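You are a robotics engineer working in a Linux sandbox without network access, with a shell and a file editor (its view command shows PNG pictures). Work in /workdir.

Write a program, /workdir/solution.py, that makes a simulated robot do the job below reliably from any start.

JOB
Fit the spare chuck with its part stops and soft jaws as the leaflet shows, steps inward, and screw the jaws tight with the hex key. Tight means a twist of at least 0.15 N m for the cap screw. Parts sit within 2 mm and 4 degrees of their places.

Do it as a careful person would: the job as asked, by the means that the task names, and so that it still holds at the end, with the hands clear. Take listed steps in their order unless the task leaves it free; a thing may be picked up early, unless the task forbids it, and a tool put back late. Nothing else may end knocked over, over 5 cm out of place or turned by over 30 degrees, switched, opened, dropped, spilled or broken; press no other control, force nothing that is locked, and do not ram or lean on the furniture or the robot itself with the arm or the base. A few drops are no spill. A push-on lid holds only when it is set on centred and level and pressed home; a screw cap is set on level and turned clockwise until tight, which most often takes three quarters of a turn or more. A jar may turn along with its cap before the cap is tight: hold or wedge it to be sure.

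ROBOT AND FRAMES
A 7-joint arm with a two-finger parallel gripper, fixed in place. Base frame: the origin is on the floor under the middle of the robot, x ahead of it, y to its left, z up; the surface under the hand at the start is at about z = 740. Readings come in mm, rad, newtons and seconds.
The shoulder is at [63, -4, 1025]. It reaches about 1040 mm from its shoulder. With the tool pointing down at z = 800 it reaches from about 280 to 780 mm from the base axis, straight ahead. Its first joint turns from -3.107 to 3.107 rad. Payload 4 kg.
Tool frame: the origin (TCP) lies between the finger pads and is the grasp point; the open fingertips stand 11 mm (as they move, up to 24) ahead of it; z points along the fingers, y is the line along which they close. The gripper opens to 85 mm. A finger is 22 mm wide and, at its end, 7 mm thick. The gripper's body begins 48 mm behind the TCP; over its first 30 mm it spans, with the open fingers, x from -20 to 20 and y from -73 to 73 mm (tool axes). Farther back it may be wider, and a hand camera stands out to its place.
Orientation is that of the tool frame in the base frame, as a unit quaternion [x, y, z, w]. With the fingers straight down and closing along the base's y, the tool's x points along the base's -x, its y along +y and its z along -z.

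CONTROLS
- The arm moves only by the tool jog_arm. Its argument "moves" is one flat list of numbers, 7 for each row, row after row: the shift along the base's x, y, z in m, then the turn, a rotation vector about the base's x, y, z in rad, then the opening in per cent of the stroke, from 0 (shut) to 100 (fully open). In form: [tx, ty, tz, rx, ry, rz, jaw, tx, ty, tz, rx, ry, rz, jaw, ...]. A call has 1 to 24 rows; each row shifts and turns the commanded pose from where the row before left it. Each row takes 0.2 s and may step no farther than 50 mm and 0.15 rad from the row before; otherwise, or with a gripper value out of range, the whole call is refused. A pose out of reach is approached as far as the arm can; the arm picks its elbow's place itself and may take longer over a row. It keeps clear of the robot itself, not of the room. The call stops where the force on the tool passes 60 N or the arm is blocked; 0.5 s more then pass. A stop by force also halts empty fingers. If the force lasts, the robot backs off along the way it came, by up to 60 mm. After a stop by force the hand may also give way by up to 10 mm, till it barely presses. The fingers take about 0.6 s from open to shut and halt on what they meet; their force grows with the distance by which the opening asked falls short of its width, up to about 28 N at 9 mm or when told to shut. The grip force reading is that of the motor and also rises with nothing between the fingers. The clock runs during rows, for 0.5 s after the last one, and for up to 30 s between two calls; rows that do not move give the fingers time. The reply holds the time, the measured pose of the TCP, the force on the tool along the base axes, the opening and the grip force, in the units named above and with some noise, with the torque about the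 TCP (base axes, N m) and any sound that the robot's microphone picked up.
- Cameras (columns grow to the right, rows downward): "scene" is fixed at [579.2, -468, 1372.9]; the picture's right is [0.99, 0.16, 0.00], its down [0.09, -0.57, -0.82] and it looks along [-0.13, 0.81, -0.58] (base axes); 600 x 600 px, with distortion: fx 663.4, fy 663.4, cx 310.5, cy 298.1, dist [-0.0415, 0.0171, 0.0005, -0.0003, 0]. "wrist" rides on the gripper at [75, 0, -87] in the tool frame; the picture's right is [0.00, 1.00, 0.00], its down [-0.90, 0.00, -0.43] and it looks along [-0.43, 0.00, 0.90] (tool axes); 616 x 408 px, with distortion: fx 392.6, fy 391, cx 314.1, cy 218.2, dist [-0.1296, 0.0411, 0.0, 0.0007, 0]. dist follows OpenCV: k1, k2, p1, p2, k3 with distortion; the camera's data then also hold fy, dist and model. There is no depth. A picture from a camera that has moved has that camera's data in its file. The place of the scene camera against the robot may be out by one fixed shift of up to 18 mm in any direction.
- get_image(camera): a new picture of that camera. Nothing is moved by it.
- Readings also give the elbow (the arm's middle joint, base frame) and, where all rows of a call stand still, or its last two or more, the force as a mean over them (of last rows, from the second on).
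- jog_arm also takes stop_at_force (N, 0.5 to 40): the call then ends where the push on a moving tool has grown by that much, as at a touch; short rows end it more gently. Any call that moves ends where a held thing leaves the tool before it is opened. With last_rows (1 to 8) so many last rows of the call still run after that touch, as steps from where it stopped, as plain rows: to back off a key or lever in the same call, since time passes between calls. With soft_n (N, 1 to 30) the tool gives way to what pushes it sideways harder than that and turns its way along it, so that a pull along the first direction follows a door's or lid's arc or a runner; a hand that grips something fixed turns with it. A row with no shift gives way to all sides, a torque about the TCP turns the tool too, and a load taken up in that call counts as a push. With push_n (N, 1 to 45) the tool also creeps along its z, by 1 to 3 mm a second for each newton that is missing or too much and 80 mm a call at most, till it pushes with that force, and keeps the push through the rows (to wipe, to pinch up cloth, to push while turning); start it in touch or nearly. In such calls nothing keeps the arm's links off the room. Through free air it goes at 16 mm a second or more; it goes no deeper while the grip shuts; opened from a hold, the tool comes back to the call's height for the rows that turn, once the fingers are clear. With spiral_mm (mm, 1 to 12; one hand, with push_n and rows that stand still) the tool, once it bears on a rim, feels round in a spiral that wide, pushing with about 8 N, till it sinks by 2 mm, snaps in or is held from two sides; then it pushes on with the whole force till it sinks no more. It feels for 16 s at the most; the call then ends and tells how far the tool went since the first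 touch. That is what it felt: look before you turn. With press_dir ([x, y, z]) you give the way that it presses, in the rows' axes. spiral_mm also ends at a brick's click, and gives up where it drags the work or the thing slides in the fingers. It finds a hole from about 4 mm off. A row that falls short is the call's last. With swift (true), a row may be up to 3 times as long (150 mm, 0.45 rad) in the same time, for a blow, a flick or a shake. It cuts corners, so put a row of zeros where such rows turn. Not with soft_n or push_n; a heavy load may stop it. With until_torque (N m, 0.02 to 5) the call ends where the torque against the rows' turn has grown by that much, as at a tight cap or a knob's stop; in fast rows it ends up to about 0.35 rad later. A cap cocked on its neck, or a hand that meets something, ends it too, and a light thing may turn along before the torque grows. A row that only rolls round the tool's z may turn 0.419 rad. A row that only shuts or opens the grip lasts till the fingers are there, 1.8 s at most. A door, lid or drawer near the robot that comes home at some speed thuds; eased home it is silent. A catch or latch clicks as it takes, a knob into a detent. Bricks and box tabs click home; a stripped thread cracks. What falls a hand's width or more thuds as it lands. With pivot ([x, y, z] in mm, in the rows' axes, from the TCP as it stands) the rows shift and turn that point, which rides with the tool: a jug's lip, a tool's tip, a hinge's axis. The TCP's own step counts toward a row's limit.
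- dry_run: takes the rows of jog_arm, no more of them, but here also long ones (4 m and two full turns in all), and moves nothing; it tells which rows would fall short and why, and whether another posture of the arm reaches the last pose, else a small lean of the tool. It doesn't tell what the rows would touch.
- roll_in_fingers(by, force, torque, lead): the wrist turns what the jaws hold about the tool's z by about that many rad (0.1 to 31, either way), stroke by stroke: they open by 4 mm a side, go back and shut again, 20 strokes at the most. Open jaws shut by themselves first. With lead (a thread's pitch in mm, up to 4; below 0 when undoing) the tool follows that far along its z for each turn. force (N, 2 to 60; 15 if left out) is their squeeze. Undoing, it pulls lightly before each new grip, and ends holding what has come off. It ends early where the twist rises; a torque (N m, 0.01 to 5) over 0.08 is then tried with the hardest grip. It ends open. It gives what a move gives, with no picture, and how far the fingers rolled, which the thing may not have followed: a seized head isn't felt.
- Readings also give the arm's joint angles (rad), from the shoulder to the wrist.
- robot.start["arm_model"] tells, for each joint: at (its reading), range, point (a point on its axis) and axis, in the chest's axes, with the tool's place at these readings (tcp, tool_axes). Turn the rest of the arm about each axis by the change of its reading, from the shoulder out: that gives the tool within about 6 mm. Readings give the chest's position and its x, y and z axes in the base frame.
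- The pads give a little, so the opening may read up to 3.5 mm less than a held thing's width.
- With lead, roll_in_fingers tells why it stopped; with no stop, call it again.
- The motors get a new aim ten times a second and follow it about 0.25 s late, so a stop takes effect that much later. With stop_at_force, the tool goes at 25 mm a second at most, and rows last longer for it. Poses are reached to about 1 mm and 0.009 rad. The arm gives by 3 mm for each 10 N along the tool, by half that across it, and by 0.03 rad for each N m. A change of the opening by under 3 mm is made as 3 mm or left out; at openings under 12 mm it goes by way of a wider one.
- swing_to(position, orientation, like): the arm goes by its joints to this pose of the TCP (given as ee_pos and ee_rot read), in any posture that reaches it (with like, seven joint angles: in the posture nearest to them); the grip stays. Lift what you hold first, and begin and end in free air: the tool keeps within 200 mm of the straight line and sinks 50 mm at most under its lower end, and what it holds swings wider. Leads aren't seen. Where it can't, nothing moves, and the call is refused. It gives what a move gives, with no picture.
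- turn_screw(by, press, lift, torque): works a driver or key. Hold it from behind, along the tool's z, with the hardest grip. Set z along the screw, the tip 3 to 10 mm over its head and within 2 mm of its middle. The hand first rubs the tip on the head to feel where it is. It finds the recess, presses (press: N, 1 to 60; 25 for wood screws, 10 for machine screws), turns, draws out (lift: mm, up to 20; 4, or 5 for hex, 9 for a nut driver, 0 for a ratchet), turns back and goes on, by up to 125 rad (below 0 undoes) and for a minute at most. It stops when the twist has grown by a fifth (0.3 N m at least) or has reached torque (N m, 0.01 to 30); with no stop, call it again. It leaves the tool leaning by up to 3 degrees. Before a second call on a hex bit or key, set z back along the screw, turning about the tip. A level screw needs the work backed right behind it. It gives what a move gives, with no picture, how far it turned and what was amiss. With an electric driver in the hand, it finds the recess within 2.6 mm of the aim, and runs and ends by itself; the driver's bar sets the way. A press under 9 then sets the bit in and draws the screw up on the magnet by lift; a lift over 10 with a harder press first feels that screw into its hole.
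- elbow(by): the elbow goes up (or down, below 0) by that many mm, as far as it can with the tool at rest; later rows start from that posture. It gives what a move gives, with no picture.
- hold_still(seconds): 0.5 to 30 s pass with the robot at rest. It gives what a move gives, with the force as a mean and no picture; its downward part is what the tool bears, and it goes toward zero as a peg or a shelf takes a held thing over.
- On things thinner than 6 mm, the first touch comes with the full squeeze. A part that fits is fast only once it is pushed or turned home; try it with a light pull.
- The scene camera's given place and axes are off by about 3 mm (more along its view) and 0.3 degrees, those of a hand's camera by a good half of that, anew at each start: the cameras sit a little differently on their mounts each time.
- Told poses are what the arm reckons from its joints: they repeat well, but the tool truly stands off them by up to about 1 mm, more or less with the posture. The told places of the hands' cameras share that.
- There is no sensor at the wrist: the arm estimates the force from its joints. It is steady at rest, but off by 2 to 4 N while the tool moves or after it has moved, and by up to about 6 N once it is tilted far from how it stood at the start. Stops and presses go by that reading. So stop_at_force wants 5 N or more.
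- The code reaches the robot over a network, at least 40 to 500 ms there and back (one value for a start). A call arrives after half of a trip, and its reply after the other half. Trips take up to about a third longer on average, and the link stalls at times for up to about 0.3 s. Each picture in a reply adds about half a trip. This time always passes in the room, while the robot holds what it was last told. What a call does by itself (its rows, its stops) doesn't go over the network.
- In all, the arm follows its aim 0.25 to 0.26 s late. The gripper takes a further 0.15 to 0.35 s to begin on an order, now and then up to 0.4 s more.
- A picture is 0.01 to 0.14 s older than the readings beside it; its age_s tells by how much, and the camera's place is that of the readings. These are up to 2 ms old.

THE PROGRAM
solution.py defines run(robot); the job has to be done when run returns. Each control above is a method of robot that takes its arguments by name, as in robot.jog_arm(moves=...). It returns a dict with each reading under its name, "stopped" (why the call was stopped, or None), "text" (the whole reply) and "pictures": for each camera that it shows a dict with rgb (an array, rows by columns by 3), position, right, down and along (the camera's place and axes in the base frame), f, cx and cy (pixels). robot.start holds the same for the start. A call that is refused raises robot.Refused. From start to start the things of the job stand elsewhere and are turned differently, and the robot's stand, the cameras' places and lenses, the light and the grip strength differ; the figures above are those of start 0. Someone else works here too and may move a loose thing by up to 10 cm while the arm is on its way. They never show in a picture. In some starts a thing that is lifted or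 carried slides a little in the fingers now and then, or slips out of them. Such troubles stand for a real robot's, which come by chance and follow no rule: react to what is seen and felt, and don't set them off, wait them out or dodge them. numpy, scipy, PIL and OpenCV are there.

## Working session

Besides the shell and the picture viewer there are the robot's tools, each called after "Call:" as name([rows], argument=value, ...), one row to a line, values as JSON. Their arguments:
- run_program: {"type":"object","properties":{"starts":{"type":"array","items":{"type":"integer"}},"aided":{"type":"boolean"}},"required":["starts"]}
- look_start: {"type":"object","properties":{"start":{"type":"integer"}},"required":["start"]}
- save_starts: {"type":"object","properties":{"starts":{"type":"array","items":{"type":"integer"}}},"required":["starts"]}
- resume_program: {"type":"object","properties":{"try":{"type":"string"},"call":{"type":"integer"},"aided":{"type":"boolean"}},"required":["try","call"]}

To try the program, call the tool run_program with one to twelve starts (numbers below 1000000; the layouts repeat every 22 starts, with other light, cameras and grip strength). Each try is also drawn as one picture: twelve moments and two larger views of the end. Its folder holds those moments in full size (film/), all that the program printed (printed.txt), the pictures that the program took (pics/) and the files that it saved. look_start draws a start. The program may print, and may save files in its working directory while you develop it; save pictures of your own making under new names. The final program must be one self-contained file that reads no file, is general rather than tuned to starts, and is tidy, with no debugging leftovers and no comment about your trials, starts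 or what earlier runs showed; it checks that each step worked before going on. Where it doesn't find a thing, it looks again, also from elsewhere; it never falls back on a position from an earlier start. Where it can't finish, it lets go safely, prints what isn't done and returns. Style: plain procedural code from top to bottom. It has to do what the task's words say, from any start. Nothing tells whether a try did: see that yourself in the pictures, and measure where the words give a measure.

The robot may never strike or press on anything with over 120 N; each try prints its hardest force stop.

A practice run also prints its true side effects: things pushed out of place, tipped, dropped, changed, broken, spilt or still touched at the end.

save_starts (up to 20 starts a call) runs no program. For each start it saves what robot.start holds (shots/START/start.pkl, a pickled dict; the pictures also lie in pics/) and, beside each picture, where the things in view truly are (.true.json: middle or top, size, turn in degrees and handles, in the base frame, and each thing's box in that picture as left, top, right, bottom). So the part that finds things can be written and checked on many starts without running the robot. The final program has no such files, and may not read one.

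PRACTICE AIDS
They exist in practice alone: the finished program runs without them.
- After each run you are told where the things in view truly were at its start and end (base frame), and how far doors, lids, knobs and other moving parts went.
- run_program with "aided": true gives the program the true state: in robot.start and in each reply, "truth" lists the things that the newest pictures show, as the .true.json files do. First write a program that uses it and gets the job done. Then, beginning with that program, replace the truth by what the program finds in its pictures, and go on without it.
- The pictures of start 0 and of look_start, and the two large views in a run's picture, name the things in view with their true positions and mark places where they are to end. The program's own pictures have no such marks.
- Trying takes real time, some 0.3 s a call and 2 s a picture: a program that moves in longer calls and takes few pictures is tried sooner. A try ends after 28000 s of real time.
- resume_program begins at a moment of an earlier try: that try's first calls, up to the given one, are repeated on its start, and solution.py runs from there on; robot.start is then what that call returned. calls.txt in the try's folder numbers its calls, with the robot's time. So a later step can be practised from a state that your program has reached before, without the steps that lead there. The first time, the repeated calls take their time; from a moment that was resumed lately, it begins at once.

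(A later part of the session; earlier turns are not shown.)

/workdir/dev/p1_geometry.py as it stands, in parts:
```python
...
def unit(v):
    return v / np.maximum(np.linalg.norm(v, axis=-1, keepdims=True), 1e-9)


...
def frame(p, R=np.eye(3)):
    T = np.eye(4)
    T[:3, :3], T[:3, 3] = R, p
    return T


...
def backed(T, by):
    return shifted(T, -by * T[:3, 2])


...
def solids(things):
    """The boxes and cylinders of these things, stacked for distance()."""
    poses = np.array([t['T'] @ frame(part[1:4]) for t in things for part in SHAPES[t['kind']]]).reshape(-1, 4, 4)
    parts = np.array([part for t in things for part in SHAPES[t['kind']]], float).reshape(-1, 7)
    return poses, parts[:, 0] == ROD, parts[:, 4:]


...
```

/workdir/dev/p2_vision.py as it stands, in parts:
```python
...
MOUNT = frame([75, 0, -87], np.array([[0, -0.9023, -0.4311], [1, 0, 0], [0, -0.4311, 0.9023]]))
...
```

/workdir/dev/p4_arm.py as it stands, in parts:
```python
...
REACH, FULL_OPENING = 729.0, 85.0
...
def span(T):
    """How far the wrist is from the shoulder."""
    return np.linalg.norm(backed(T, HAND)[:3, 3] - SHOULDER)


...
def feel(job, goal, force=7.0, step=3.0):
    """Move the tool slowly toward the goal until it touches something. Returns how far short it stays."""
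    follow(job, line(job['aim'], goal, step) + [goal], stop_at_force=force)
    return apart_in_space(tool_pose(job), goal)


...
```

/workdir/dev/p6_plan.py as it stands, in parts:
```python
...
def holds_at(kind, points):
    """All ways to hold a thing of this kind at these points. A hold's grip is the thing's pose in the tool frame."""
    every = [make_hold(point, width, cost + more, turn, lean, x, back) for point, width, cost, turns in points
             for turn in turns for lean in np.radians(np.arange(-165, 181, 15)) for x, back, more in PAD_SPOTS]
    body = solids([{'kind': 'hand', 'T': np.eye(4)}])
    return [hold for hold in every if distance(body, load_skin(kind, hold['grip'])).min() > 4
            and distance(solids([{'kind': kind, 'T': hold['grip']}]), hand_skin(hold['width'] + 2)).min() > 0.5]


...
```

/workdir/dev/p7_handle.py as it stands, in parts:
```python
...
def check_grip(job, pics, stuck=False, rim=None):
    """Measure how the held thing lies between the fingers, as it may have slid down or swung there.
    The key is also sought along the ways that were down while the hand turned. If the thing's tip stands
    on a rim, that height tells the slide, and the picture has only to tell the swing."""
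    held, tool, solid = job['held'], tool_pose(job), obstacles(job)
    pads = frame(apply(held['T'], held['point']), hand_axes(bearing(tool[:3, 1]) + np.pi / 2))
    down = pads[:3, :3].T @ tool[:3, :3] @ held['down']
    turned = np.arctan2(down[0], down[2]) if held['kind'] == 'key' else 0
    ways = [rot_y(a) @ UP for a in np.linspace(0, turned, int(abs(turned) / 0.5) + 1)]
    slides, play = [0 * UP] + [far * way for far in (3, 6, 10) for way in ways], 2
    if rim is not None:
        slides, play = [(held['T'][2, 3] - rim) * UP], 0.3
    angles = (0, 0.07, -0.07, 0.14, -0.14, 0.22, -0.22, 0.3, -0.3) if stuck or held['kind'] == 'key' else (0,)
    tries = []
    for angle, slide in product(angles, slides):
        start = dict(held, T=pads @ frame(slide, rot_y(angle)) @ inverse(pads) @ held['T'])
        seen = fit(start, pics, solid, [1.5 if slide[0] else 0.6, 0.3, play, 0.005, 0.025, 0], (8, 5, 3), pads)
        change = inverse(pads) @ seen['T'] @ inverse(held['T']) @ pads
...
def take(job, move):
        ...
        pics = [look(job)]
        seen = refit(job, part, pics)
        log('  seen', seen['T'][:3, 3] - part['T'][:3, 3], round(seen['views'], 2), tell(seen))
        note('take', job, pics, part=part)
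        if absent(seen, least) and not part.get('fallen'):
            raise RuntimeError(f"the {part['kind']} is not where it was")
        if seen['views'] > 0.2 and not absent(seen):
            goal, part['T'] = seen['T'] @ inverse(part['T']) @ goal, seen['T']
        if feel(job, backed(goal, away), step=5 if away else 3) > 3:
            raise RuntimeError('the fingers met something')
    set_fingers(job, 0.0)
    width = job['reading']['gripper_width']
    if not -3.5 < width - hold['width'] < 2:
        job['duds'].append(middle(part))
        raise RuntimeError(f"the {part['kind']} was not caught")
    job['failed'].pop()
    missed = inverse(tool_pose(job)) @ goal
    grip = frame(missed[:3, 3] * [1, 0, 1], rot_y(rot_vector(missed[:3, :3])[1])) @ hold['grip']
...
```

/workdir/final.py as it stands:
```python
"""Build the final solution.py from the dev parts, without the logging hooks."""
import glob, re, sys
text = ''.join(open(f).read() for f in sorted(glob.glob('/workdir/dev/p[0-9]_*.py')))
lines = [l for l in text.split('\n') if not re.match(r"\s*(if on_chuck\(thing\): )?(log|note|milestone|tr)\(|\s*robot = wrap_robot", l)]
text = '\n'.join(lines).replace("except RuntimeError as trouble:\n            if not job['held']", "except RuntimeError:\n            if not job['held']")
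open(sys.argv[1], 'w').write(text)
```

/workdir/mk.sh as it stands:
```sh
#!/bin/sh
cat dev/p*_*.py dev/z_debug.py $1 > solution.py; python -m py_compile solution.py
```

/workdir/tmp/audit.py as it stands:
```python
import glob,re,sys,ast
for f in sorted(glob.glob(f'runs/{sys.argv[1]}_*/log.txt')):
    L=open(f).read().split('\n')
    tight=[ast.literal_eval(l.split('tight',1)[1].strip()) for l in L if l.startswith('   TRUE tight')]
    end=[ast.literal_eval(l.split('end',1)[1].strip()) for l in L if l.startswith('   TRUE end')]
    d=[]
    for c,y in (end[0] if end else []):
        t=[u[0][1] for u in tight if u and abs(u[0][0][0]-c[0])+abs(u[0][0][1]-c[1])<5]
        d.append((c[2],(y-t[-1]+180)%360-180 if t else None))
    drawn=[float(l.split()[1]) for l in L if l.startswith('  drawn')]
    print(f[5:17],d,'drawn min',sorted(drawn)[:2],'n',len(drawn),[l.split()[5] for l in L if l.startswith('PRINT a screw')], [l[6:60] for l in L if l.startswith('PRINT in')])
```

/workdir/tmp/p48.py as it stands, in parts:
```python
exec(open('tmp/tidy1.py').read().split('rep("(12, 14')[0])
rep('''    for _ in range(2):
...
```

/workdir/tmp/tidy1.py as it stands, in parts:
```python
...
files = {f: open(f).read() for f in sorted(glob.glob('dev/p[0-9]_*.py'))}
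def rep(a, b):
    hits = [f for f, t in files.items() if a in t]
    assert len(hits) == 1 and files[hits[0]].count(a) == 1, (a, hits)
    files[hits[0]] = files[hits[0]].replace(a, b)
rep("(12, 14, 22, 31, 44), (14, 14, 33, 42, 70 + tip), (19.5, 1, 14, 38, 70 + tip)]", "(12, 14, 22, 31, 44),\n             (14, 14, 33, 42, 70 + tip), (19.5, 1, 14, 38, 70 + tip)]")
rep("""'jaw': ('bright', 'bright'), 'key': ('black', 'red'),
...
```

```bash
cd /workdir; cat > tmp/p49.py <<'E'
exec(open('tmp/tidy1.py').read().split('rep("(12, 14')[0])
rep("for far in (3, 6, 10) for way", "for far in (3, 6, 10, 15) for way")
rep('''        if feel(job, backed(goal, away), step=5 if away else 3) > 3:
''', '''        aim = goal if span(goal) < REACH else frame(goal[:3, 3], stance['T'][:3, :3])
        if feel(job, backed(aim, away), step=5 if away else 3) > 3:
''')
rep('''    body = solids([{'kind': 'hand', 'T': np.eye(4)}])
    return [hold''', '''    for hold in every:
        # The key's tip is hard to aim where the camera looks right along the shaft.
        sight = unit(hold['grip'][:3, 3] - MOUNT[:3, 3])
        hold['cost'] += 4 * (kind == 'key' and abs(sight @ hold['grip'][:3, 2]) > 0.99)
    body = solids([{'kind': 'hand', 'T': np.eye(4)}])
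    return [hold''')
for f, s in files.items(): open(f, 'w').write(s)
E
python tmp/p49.py; diff -r dev tmp/dev_old7; ./mk.sh; grep -E "MOVE key" runs/046_*/log.txt | cut -c1-190
```

```text
diff -r dev/p6_plan.py tmp/dev_old7/p6_plan.py
48,51d47
<     for hold in every:
<         # The key's tip is hard to aim where the camera looks right along the shaft.
<         sight = unit(hold['grip'][:3, 3] - MOUNT[:3, 3])
<         hold['cost'] += 4 * (kind == 'key' and abs(sight @ hold['grip'][:3, 2]) > 0.99)
diff -r dev/p7_handle.py tmp/dev_old7/p7_handle.py
62c62
<     slides, play = [0 * UP] + [far * way for far in (3, 6, 10, 15) for way in ways], 2
---
>     slides, play = [0 * UP] + [far * way for far in (3, 6, 10) for way in ways], 2
102,103c102
<         aim = goal if span(goal) < REACH else frame(goal[:3, 3], stance['T'][:3, :3])
<         if feel(job, backed(aim, away), step=5 if away else 3) > 3:
---
>         if feel(job, backed(goal, away), step=5 if away else 3) > 3:
runs/046_start111/log.txt:MOVE key   r928 cost 4.4 w16 hc0 | take c1.5 lean 59 open 30 span 682 | put c1.8 lean 61 open 30 span 692 -> screw block
runs/046_start111/log.txt:MOVE key   r748 cost 1.1 w70 hc0 | take c1.1 lean 7 open 84 span 709 | put c1.1 lean 7 open 84 span 709 -> hand
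runs/046_start111/log.txt:MOVE key   r633 cost 4.6 w70 hc1.5 | take c0.4 lean 30 open 84 span 478 | put c1.7 lean 63 open 84 span 463 -> screw block
runs/046_start111/log.txt:MOVE key   r748 cost 1.0 w70 hc0 | take c1.0 lean 7 open 84 span 709 | put c1.0 lean 7 open 84 span 709 -> hand
runs/046_start111/log.txt:MOVE key   r466 cost 8.9 w70 hc1.5 | take c0.1 lean 15 open 84 span 626 | put c2.4 lean 78 open 84 span 507 -> screw block
runs/046_start111/log.txt:MOVE key   r785 cost 4.8 w16 hc0 | take c3.3 lean 62 open 30 span 722 | put c1.5 lean 60 open 30 span 680 -> key block
runs/046_start111/log.txt:MOVE key   r783 cost 5.5 w70 hc0.8 | take c0.5 lean 31 open 84 span 635 | put c0.6 lean 33 open 84 span 586 -> screw block
runs/046_start111/log.txt:MOVE key   r946 cost 30.6 w19.9 hc0 | take c1.2 lean 45 open 33.9 span 516 | put c1.2 lean 45 open 33.9 span 516 -> table
runs/046_start111/log.txt:MOVE key   r520 cost 8.8 w70 hc1.5 | take c0.1 lean 15 open 84 span 664 | put c2.4 lean 78 open 84 span 507 -> screw block
runs/046_start111/log.txt:MOVE key   r785 cost 4.8 w16 hc0 | take c3.3 lean 62 open 30 span 721 | put c1.5 lean 60 open 30 span 680 -> key block
runs/046_start117/log.txt:MOVE key   r674 cost 0.3 w70 hc0 | take c0.3 lean 1 open 84 span 685 | put c0.3 lean 1 open 84 span 685 -> hand
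runs/046_start117/log.txt:MOVE key   r533 cost 0.3 w69.6 hc0 | take c0.3 lean 1 open 83.6 span 686 | put c0.3 lean 1 open 83.6 span 686 -> key block
runs/046_start118/log.txt:MOVE key   r650 cost 0.1 w70 hc0 | take c0.1 lean 1 open 84 span 658 | put c0.1 lean 1 open 84 span 658 -> hand
runs/046_start118/log.txt:MOVE key   r650 cost 0.0 w70 hc0 | take c0.0 lean 1 open 84 span 655 | put c0.0 lean 1 open 84 span 655 -> hand
runs/046_start118/log.txt:MOVE key   r494 cost 0.7 w70.0 hc0 | take c0.7 lean 1 open 84.0 span 660 | put c0.7 lean 1 open 84.0 span 660 -> key block
runs/046_start122/log.txt:MOVE key   r668 cost 0.0 w70 hc0 | take c0.0 lean 1 open 84 span 676 | put c0.0 lean 1 open 84 span 676 -> hand
runs/046_start122/log.txt:MOVE key   r545 cost 0.0 w69.6 hc0 | take c0.0 lean 2 open 83.6 span 666 | put c0.0 lean 2 open 83.6 span 666 -> key block
runs/046_start123/log.txt:MOVE key   r694 cost 0.7 w70 hc0 | take c0.7 lean 1 open 84 span 699 | put c0.7 lean 1 open 84 span 699 -> hand
runs/046_start123/log.txt:MOVE key   r583 cost 0.2 w69.6 hc0 | take c0.2 lean 3 open 83.6 span 687 | put c0.2 lean 3 open 83.6 span 687 -> key block
runs/046_start124/log.txt:MOVE key   r678 cost 0.2 w70 hc0 | take c0.2 lean 0 open 84 span 686 | put c0.2 lean 0 open 84 span 686 -> hand
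runs/046_start124/log.txt:MOVE key   r591 cost 0.0 w70 hc0 | take c0.0 lean 7 open 84 span 555 | put c0.0 lean 7 open 84 span 555 -> hand
runs/046_start124/log.txt:MOVE key   r591 cost 0.0 w70 hc0 | take c0.0 lean 7 open 84 span 555 | put c0.0 lean 7 open 84 span 555 -> hand
runs/046_start124/log.txt:MOVE key   r586 cost 2.2 w16 hc0.7 | take c1.2 lean 7 open 24 span 616 | put c0.1 lean 15 open 30 span 674 -> key block
runs/046_start124/log.txt:MOVE key   r678 cost 0.2 w70 hc0 | take c0.2 lean 0 open 84 span 686 | put c0.2 lean 0 open 84 span 686 -> hand
runs/046_start124/log.txt:MOVE key   r576 cost 0.6 w69.7 hc0 | take c0.6 lean 1 open 83.7 span 694 | put c0.6 lean 1 open 83.7 span 694 -> key block
runs/046_start125/log.txt:MOVE key   r767 cost 1.8 w16 hc0 | take c1.0 lean 30 open 30 span 700 | put c0.7 lean 31 open 30 span 662 -> screw block
runs/046_start125/log.txt:MOVE key   r685 cost 0.1 w70 hc0 | take c0.1 lean 7 open 84 span 647 | put c0.1 lean 7 open 84 span 647 -> hand
runs/046_start125/log.txt:MOVE key   r650 cost 2.2 w69.5 hc0 | take c0.1 lean 4 open 83.5 span 669 | put c0.1 lean 4 open 83.5 span 669 -> screw block
runs/046_start125/log.txt:MOVE key   r685 cost 2.1 w16 hc0 | take c1.0 lean 32 open 30 span 637 | put c1.0 lean 30 open 30 span 701 -> key block
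runs/046_start126/log.txt:MOVE key   r727 cost 1.1 w70 hc0.8 | take c0.1 lean 16 open 84 span 652 | put c0.1 lean 18 open 84 span 500 -> screw block
runs/046_start126/log.txt:MOVE key   r591 cost 0.0 w70 hc0 | take c0.0 lean 7 open 84 span 554 | put c0.0 lean 7 open 84 span 554 -> hand
runs/046_start126/log.txt:MOVE key   r591 cost 0.0 w70 hc0 | take c0.0 lean 7 open 84 span 554 | put c0.0 lean 7 open 84 span 554 -> hand
runs/046_start126/log.txt:MOVE key   r591 cost 0.0 w70 hc0 | take c0.0 lean 7 open 84 span 554 | put c0.0 lean 7 open 84 span 554 -> hand
runs/046_start126/log.txt:MOVE key   r576 cost 1.2 w69.7 hc0 | take c0.0 lean 3 open 83.7 span 581 | put c0.0 lean 3 open 83.7 span 581 -> screw block
runs/046_start126/log.txt:MOVE key   r591 cost 1.1 w70 hc0.8 | take c0.2 lean 22 open 84 span 473 | put c0.1 lean 15 open 84 span 655 -> key block
runs/046_start127/log.txt:MOVE key   r691 cost 0.8 w70 hc0 | take c0.8 lean 1 open 84 span 699 | put c0.8 lean 1 open 84 span 699 -> hand
runs/046_start127/log.txt:MOVE key   r541 cost 0.2 w69.5 hc0 | take c0.0 lean 6 open 83.5 span 671 | put c0.0 lean 6 open 83.5 span 671 -> key block
runs/046_start127/log.txt:MOVE key   r691 cost 0.2 w16 hc0 | take c0.1 lean 15 open 30 span 665 | put c0.1 lean 15 open 30 span 647 -> key block
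runs/046_start128/log.txt:MOVE key   r664 cost 0.1 w70 hc0 | take c0.1 lean 1 open 84 span 667 | put c0.1 lean 1 open 84 span 667 -> hand
runs/046_start128/log.txt:MOVE key   r663 cost 0.0 w70 hc0 | take c0.0 lean 0 open 84 span 671 | put c0.0 lean 0 open 84 span 671 -> hand
runs/046_start128/log.txt:MOVE key   r663 cost 0.0 w70 hc0 | take c0.0 lean 0 open 84 span 671 | put c0.0 lean 0 open 84 span 671 -> hand
runs/046_start128/log.txt:MOVE key   r547 cost 4.6 w70 hc1.5 | take c0.8 lean 15 open 84 span 689 | put c2.2 lean 75 open 84 span 513 -> key block
runs/046_start128/log.txt:MOVE key   r663 cost 0.0 w70 hc0 | take c0.0 lean 0 open 84 span 671 | put c0.0 lean 0 open 84 span 671 -> hand
runs/046_start128/log.txt:MOVE key   r585 cost 0.0 w69.5 hc0 | take c0.0 lean 0 open 83.5 span 672 | put c0.0 lean 0 open 83.5 span 672 -> key block
runs/046_start129/log.txt:MOVE key   r655 cost 0.1 w70 hc0 | take c0.1 lean 1 open 84 span 661 | put c0.1 lean 1 open 84 span 661 -> hand
runs/046_start129/log.txt:MOVE key   r576 cost 0.0 w70.0 hc0 | take c0.0 lean 1 open 84.0 span 657 | put c0.0 lean 1 open 84.0 span 657 -> key block
runs/046_start130/log.txt:MOVE key   r649 cost 0.0 w70 hc0 | take c0.0 lean 1 open 84 span 650 | put c0.0 lean 1 open 84 span 650 -> hand
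runs/046_start130/log.txt:MOVE key   r647 cost 0.0 w70 hc0 | take c0.0 lean 2 open 84 span 658 | put c0.0 lean 2 open 84 span 658 -> hand
runs/046_start130/log.txt:MOVE key   r584 cost 0.0 w69.7 hc0 | take c0.0 lean 0 open 83.7 span 658 | put c0.0 lean 0 open 83.7 span 658 -> key block
```

```bash
cd /workdir; for f in runs/04[56]_*/log.txt runs/02[6-9]_*/log.txt runs/03[0-2]_*/log.txt; do s=${f#*start}; s=${s%/*}; l=$(grep -m1 "MOVE key" $f | cut -c1-150); [ -n "$l" ] && echo "$((s%22)) $s $l"; done | sort -n | awk '!seen[$1]++'
```

```text
0 0 MOVE key   r769 cost 1.4 w16 hc0 | take c0.7 lean 29 open 30 span 694 | put c0.7 lean 30 open 30 span 670 -> screw block
1 1 MOVE key   r927 cost 4.3 w16 hc0 | take c1.5 lean 59 open 30 span 683 | put c1.8 lean 61 open 30 span 692 -> screw block
2 112 MOVE key   r701 cost 0.9 w70 hc0 | take c0.9 lean 1 open 84 span 704 | put c0.9 lean 1 open 84 span 704 -> hand
3 113 MOVE key   r644 cost 0.0 w70 hc0 | take c0.0 lean 0 open 84 span 653 | put c0.0 lean 0 open 84 span 653 -> hand
4 114 MOVE key   r685 cost 0.4 w70 hc0 | take c0.4 lean 1 open 84 span 690 | put c0.4 lean 1 open 84 span 690 -> hand
5 115 MOVE key   r642 cost 0.0 w70 hc0 | take c0.0 lean 1 open 84 span 655 | put c0.0 lean 1 open 84 span 655 -> hand
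6 116 MOVE key   r802 cost 1.1 w16 hc0 | take c0.4 lean 30 open 30 span 675 | put c0.7 lean 30 open 30 span 600 -> screw block
7 117 MOVE key   r674 cost 0.3 w70 hc0 | take c0.3 lean 1 open 84 span 685 | put c0.3 lean 1 open 84 span 685 -> hand
8 118 MOVE key   r650 cost 0.1 w70 hc0 | take c0.1 lean 1 open 84 span 658 | put c0.1 lean 1 open 84 span 658 -> hand
9 119 MOVE key   r547 cost 0.0 w70 hc0 | take c0.0 lean 0 open 84 span 558 | put c0.0 lean 0 open 84 span 558 -> hand
10 120 MOVE key   r583 cost 0.0 w70 hc0 | take c0.0 lean 1 open 84 span 589 | put c0.0 lean 1 open 84 span 589 -> hand
11 121 MOVE key   r688 cost 0.7 w70 hc0 | take c0.7 lean 0 open 84 span 697 | put c0.7 lean 0 open 84 span 697 -> hand
12 122 MOVE key   r668 cost 0.0 w70 hc0 | take c0.0 lean 1 open 84 span 676 | put c0.0 lean 1 open 84 span 676 -> hand
13 123 MOVE key   r694 cost 0.7 w70 hc0 | take c0.7 lean 1 open 84 span 699 | put c0.7 lean 1 open 84 span 699 -> hand
14 124 MOVE key   r678 cost 0.2 w70 hc0 | take c0.2 lean 0 open 84 span 686 | put c0.2 lean 0 open 84 span 686 -> hand
15 125 MOVE key   r767 cost 1.8 w16 hc0 | take c1.0 lean 30 open 30 span 700 | put c0.7 lean 31 open 30 span 662 -> screw block
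16 126 MOVE key   r727 cost 1.1 w70 hc0.8 | take c0.1 lean 16 open 84 span 652 | put c0.1 lean 18 open 84 span 500 -> screw block
17 127 MOVE key   r691 cost 0.8 w70 hc0 | take c0.8 lean 1 open 84 span 699 | put c0.8 lean 1 open 84 span 699 -> hand
18 128 MOVE key   r664 cost 0.1 w70 hc0 | take c0.1 lean 1 open 84 span 667 | put c0.1 lean 1 open 84 span 667 -> hand
19 129 MOVE key   r655 cost 0.1 w70 hc0 | take c0.1 lean 1 open 84 span 661 | put c0.1 lean 1 open 84 span 661 -> hand
20 130 MOVE key   r649 cost 0.0 w70 hc0 | take c0.0 lean 1 open 84 span 650 | put c0.0 lean 1 open 84 span 650 -> hand
21 65 MOVE key   r738 cost 1.2 w70 hc0.8 | take c0.1 lean 15 open 84 span 665 | put c0.2 lean 18 open 84 span 477 -> screw block
```

Call:
run_program(starts=[111,110,116,125,109,133], aided=true)

```text
start 111: the program ran to its end; ended at 1464 s after 683 calls; force stops 0; side effects: none; picture: runs/047_start111/film.png
truly, at the start (base frame, mm): part stop middle [449.0, 71.0, 760.0], turned 45.0 degrees; soft jaw middle [605.0, 267.0, 755.0], turned 123.0 degrees; part stop middle [528.0, 433.0, 760.0], turned -66.0 degrees; soft jaw middle [389.0, 360.0, 755.0], turned 54.0 degrees; part stop middle [509.0, 380.0, 760.0], turned 175.0 degrees; soft jaw middle [528.0, 5.0, 755.0], turned 171.0 degrees; cap screw middle [590.0, -39.0, 745.0], turned 166.0 degrees; cap screw middle [643.0, -83.0, 745.0], turned -72.0 degrees; cap screw middle [722.0, -142.0, 745.0], turned -10.0 degrees; stop block middle [474.0, 191.0, 751.0], turned -45.0 degrees; leaflet middle [853.0, 277.0, 873.0], turned -60.0 degrees
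truly, at the end (base frame, mm): part stop middle [705.0, 112.0, 808.0], turned 91.0 degrees; soft jaw middle [751.0, 115.0, 822.0], turned 45.0 degrees; part stop middle [748.0, 69.0, 808.0], turned -82.0 degrees; soft jaw middle [728.0, 27.0, 822.0], turned -76.0 degrees; part stop middle [689.0, 53.0, 808.0], turned 27.0 degrees; soft jaw middle [663.0, 91.0, 822.0], turned 165.0 degrees; cap screw middle [728.0, 28.0, 818.0], turned 164.0 degrees; cap screw middle [664.0, 91.0, 818.0], turned -154.0 degrees; cap screw middle [751.0, 115.0, 818.0], turned 89.0 degrees; leaflet middle [853.0, 277.0, 873.0], turned -60.0 degrees; stop block middle [474.0, 191.0, 751.0], turned -45.0 degrees; hex key middle [990.0, -24.0, 793.0], turned -24.0 degrees; screw block middle [827.0, -162.0, 753.0], turned -45.0 degrees; key block middle [989.0, -23.0, 763.0], turned -24.0 degrees
a screw is tight, at 0.74 N m
a screw is tight, at 0.72 N m
a screw is tight, at 0.76 N m
done

start 110: the program ran to its end; ended at 2177 s after 950 calls; force stops 0; side effects: none; picture: runs/047_start110/film.png
truly, at the start (base frame, mm): part stop middle [428.0, 301.0, 760.0], turned -2.0 degrees; soft jaw middle [418.0, 507.0, 755.0], turned -5.0 degrees; part stop middle [461.0, 181.0, 760.0], turned 134.0 degrees; soft jaw middle [306.0, 325.0, 755.0], turned 65.0 degrees; part stop middle [488.0, 407.0, 760.0], turned 87.0 degrees; soft jaw middle [622.0, 421.0, 755.0], turned 132.0 degrees; cap screw middle [572.0, 44.0, 745.0], turned -33.0 degrees; cap screw middle [720.0, 163.0, 745.0], turned 86.0 degrees; cap screw middle [489.0, 213.0, 745.0], turned -165.0 degrees; stop block middle [332.0, 403.0, 751.0], turned -45.0 degrees
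truly, at the end (base frame, mm): part stop middle [548.0, 265.0, 808.0], turned 131.0 degrees; soft jaw middle [522.0, 304.0, 822.0], turned 165.0 degrees; part stop middle [564.0, 324.0, 808.0], turned 150.0 degrees; soft jaw middle [587.0, 239.0, 822.0], turned -75.0 degrees; part stop middle [606.0, 281.0, 808.0], turned -79.0 degrees; soft jaw middle [610.0, 327.0, 822.0], turned 45.0 degrees; cap screw middle [586.0, 240.0, 818.0], turned -139.0 degrees; cap screw middle [523.0, 303.0, 818.0], turned -118.0 degrees; cap screw middle [610.0, 327.0, 818.0], turned 19.0 degrees; hex key middle [782.0, 269.0, 793.0], turned -33.0 degrees; key block middle [782.0, 269.0, 763.0], turned -33.0 degrees; stop block middle [332.0, 403.0, 751.0], turned -45.0 degrees; screw block middle [685.0, 48.0, 753.0], turned -46.0 degrees; leaflet middle [747.0, 568.0, 873.0], turned -53.0 degrees
trouble: the screw slipped
trouble: the screw slipped
a screw is tight, at 0.74 N m
a screw is tight, at 0.67 N m
trouble: the key has shifted in the fingers
trouble: the key slipped
a screw is tight, at 0.55 N m
done

start 116: the program ran to its end; ended at 1588 s after 703 calls; force stops 0; side effects: none; picture: runs/047_start116/film.png
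truly, at the start (base frame, mm): part stop middle [539.0, -101.0, 760.0], turned -138.0 degrees; soft jaw middle [703.0, 166.0, 755.0], turned 69.0 degrees; part stop middle [619.0, 248.0, 760.0], turned -175.0 degrees; soft jaw middle [497.0, 45.0, 755.0], turned 103.0 degrees; part stop middle [477.0, 211.0, 760.0], turned -48.0 degrees; soft jaw middle [693.0, 264.0, 755.0], turned -6.0 degrees; cap screw middle [700.0, -189.0, 745.0], turned 79.0 degrees; cap screw middle [530.0, -34.0, 745.0], turned -170.0 degrees; cap screw middle [464.0, -137.0, 745.0], turned 165.0 degrees; stop block middle [570.0, 250.0, 751.0], turned -90.0 degrees
truly, at the end (base frame, mm): part stop middle [678.0, -31.0, 808.0], turned 43.0 degrees; soft jaw middle [713.0, 0.0, 822.0], turned 0.0 degrees; part stop middle [678.0, 30.0, 808.0], turned -174.0 degrees; soft jaw middle [634.0, -46.0, 822.0], turned -120.0 degrees; part stop middle [625.0, 0.0, 808.0], turned 12.0 degrees; soft jaw middle [634.0, 46.0, 822.0], turned 120.0 degrees; cap screw middle [634.0, -45.0, 818.0], turned -152.0 degrees; cap screw middle [634.0, 45.0, 818.0], turned 108.0 degrees; cap screw middle [712.0, 0.0, 818.0], turned 50.0 degrees; leaflet middle [935.0, 78.0, 873.0], turned -86.0 degrees; screw block middle [570.0, -250.0, 753.0], turned -90.0 degrees; stop block middle [570.0, 250.0, 751.0], turned -90.0 degrees; hex key middle [810.0, -285.0, 793.0], turned -53.0 degrees; key block middle [810.0, -284.0, 763.0], turned -52.0 degrees
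trouble: the jaw is not where it was
a screw is tight, at 0.98 N m
a screw is tight, at 0.66 N m
a screw is tight, at 0.58 N m
done

start 125: the program ran to its end; ended at 1301 s after 680 calls; force stops 0; side effects: none; picture: runs/047_start125/film.png
truly, at the start (base frame, mm): part stop middle [282.0, 744.0, 760.0], turned -21.0 degrees; soft jaw middle [-19.0, 591.0, 755.0], turned 104.0 degrees; part stop middle [149.0, 615.0, 760.0], turned 100.0 degrees; soft jaw middle [310.0, 437.0, 755.0], turned -105.0 degrees; part stop middle [144.0, 569.0, 760.0], turned 114.0 degrees; soft jaw middle [22.0, 710.0, 755.0], turned 109.0 degrees; cap screw middle [382.0, 473.0, 745.0], turned -89.0 degrees; cap screw middle [477.0, 465.0, 745.0], turned -130.0 degrees; cap screw middle [310.0, 511.0, 745.0], turned -124.0 degrees; stop block middle [50.0, 520.0, 751.0], turned 0.0 degrees
truly, at the end (base frame, mm): part stop middle [330.0, 628.0, 808.0], turned 23.0 degrees; soft jaw middle [254.0, 584.0, 822.0], turned -150.0 degrees; part stop middle [300.0, 575.0, 808.0], turned 71.0 degrees; soft jaw middle [346.0, 584.0, 822.0], turned -30.0 degrees; part stop middle [270.0, 628.0, 808.0], turned 115.0 degrees; soft jaw middle [300.0, 663.0, 822.0], turned 90.0 degrees; cap screw middle [255.0, 584.0, 818.0], turned -125.0 degrees; cap screw middle [345.0, 584.0, 818.0], turned -115.0 degrees; cap screw middle [300.0, 662.0, 818.0], turned 161.0 degrees; hex key middle [501.0, 628.0, 793.0], turned -3.0 degrees; key block middle [500.0, 628.0, 763.0], turned -3.0 degrees; stop block middle [50.0, 520.0, 751.0], turned 0.0 degrees; leaflet middle [345.0, 899.0, 873.0], turned 1.0 degrees; screw block middle [550.0, 519.0, 753.0],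 turned 1.0 degrees
a screw is tight, at 0.88 N m
a screw is tight, at 0.73 N m
a screw is tight, at 0.89 N m
done

start 109: the program ran to its end; ended at 1901 s after 889 calls; force stops 0; side effects: none; picture: runs/047_start109/film.png
truly, at the start (base frame, mm): part stop middle [524.0, 109.0, 760.0], turned -142.0 degrees; soft jaw middle [494.0, 198.0, 755.0], turned -15.0 degrees; part stop middle [646.0, 272.0, 760.0], turned 172.0 degrees; soft jaw middle [772.0, 196.0, 755.0], turned 179.0 degrees; part stop middle [469.0, 367.0, 760.0], turned 106.0 degrees; soft jaw middle [756.0, 459.0, 755.0], turned -174.0 degrees; cap screw middle [551.0, -48.0, 745.0], turned -50.0 degrees; cap screw middle [673.0, -300.0, 745.0], turned 168.0 degrees; cap screw middle [481.0, 89.0, 745.0], turned 136.0 degrees; stop block middle [570.0, 300.0, 751.0], turned -90.0 degrees
truly, at the end (base frame, mm): part stop middle [678.0, 20.0, 808.0], turned -111.0 degrees; soft jaw middle [713.0, 49.0, 822.0], turned 0.0 degrees; part stop middle [625.0, 50.0, 808.0], turned -98.0 degrees; soft jaw middle [634.0, 96.0, 822.0], turned 120.0 degrees; part stop middle [678.0, 80.0, 808.0], turned 16.0 degrees; soft jaw middle [633.0, 4.0, 822.0], turned -120.0 degrees; cap screw middle [634.0, 5.0, 818.0], turned 165.0 degrees; cap screw middle [634.0, 95.0, 818.0], turned 127.0 degrees; cap screw middle [712.0, 50.0, 818.0], turned -95.0 degrees; hex key middle [782.0, -152.0, 793.0], turned 91.0 degrees; key block middle [782.0, -152.0, 763.0], turned -89.0 degrees; screw block middle [568.0, -201.0, 753.0], turned -91.0 degrees; stop block middle [570.0, 300.0, 751.0], turned -90.0 degrees; leaflet middle [981.0, 138.0, 873.0], turned -82.0 degrees
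trouble: the screw slipped
a screw is tight, at 0.53 N m
a screw is tight, at 0.67 N m
trouble: the key has shifted in the fingers
a screw is tight, at 0.74 N m
trouble: the key slipped
done

start 133: the program ran to its end; ended at 2632 s after 1031 calls; force stops 0; side effects: none; picture: runs/047_start133/film.png
truly, at the start (base frame, mm): part stop middle [449.0, 71.0, 760.0], turned 45.0 degrees; soft jaw middle [605.0, 267.0, 755.0], turned 123.0 degrees; part stop middle [528.0, 433.0, 760.0], turned -66.0 degrees; soft jaw middle [389.0, 360.0, 755.0], turned 54.0 degrees; part stop middle [509.0, 380.0, 760.0], turned 175.0 degrees; soft jaw middle [528.0, 5.0, 755.0], turned 171.0 degrees; cap screw middle [590.0, -39.0, 745.0], turned 166.0 degrees; cap screw middle [643.0, -83.0, 745.0], turned -72.0 degrees; cap screw middle [722.0, -142.0, 745.0], turned -10.0 degrees; stop block middle [474.0, 191.0, 751.0], turned -45.0 degrees
truly, at the end (base frame, mm): part stop middle [748.0, 69.0, 808.0], turned 16.0 degrees; soft jaw middle [751.0, 116.0, 822.0], turned 45.0 degrees; part stop middle [690.0, 53.0, 808.0], turned 167.0 degrees; soft jaw middle [728.0, 27.0, 822.0], turned -75.0 degrees; part stop middle [705.0, 112.0, 808.0], turned -140.0 degrees; soft jaw middle [663.0, 92.0, 822.0], turned 165.0 degrees; cap screw middle [728.0, 28.0, 818.0], turned 163.0 degrees; cap screw middle [664.0, 91.0, 818.0], turned -160.0 degrees; cap screw middle [751.0, 115.0, 818.0], turned 87.0 degrees; leaflet middle [853.0, 277.0, 873.0], turned -60.0 degrees; stop block middle [473.0, 191.0, 751.0], turned -45.0 degrees; hex key middle [989.0, -22.0, 793.0], turned 156.0 degrees; screw block middle [826.0, -162.0, 753.0], turned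 -44.0 degrees; key block middle [989.0, -23.0, 763.0], turned -24.0 degrees
trouble: the key has shifted in the fingers
a screw is tight, at 0.62 N m
trouble: the key has shifted in the fingers
a screw is tight, at 0.74 N m
a screw is tight, at 0.74 N m
done
```

```bash
cd /workdir; python tmp/audit.py 047; grep -c "sunk [1-9]" runs/047_*/log.txt; python final.py solution.py; cp solution.py tmp/final_v2.py; awk 'length>120' solution.py; python tmp/unused.py solution.py; wc -l solution.py; grep -nE "truth|pickle|open\(|log\(|note\(" solution.py
```

```text
047_start109 [(818.0, 0.0), (818.0, 0.0), (818.0, 0.0)] drawn min [8.6, 9.7] n 25 ['at', 'at', 'at'] []
047_start110 [(818.0, 0.0), (818.0, 0.0), (818.0, 0.0)] drawn min [8.1, 8.1] n 25 ['at', 'at', 'at'] []
047_start111 [(818.0, 0.0), (818.0, 0.0), (818.0, 0.0)] drawn min [7.2, 8.6] n 24 ['at', 'at', 'at'] []
047_start116 [(818.0, 0.0), (818.0, 0.0), (818.0, 0.0)] drawn min [7.4, 9.6] n 24 ['at', 'at', 'at'] []
047_start125 [(818.0, 0.0), (818.0, 0.0), (818.0, 0.0)] drawn min [6.5, 7.4] n 24 ['at', 'at', 'at'] []
047_start133 [(818.0, 0.0), (818.0, 0.0), (818.0, 1.0)] drawn min [4.9, 7.0] n 27 ['at', 'at', 'at'] []
runs/047_start109/log.txt:7
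runs/047_start110/log.txt:7
runs/047_start111/log.txt:3
runs/047_start116/log.txt:0
runs/047_start125/log.txt:0
runs/047_start133/log.txt:0
unused top ['run']
1959 solution.py
266:    logs, light = np.log(soft + 6), np.log(soft.mean(2) + 6)
```

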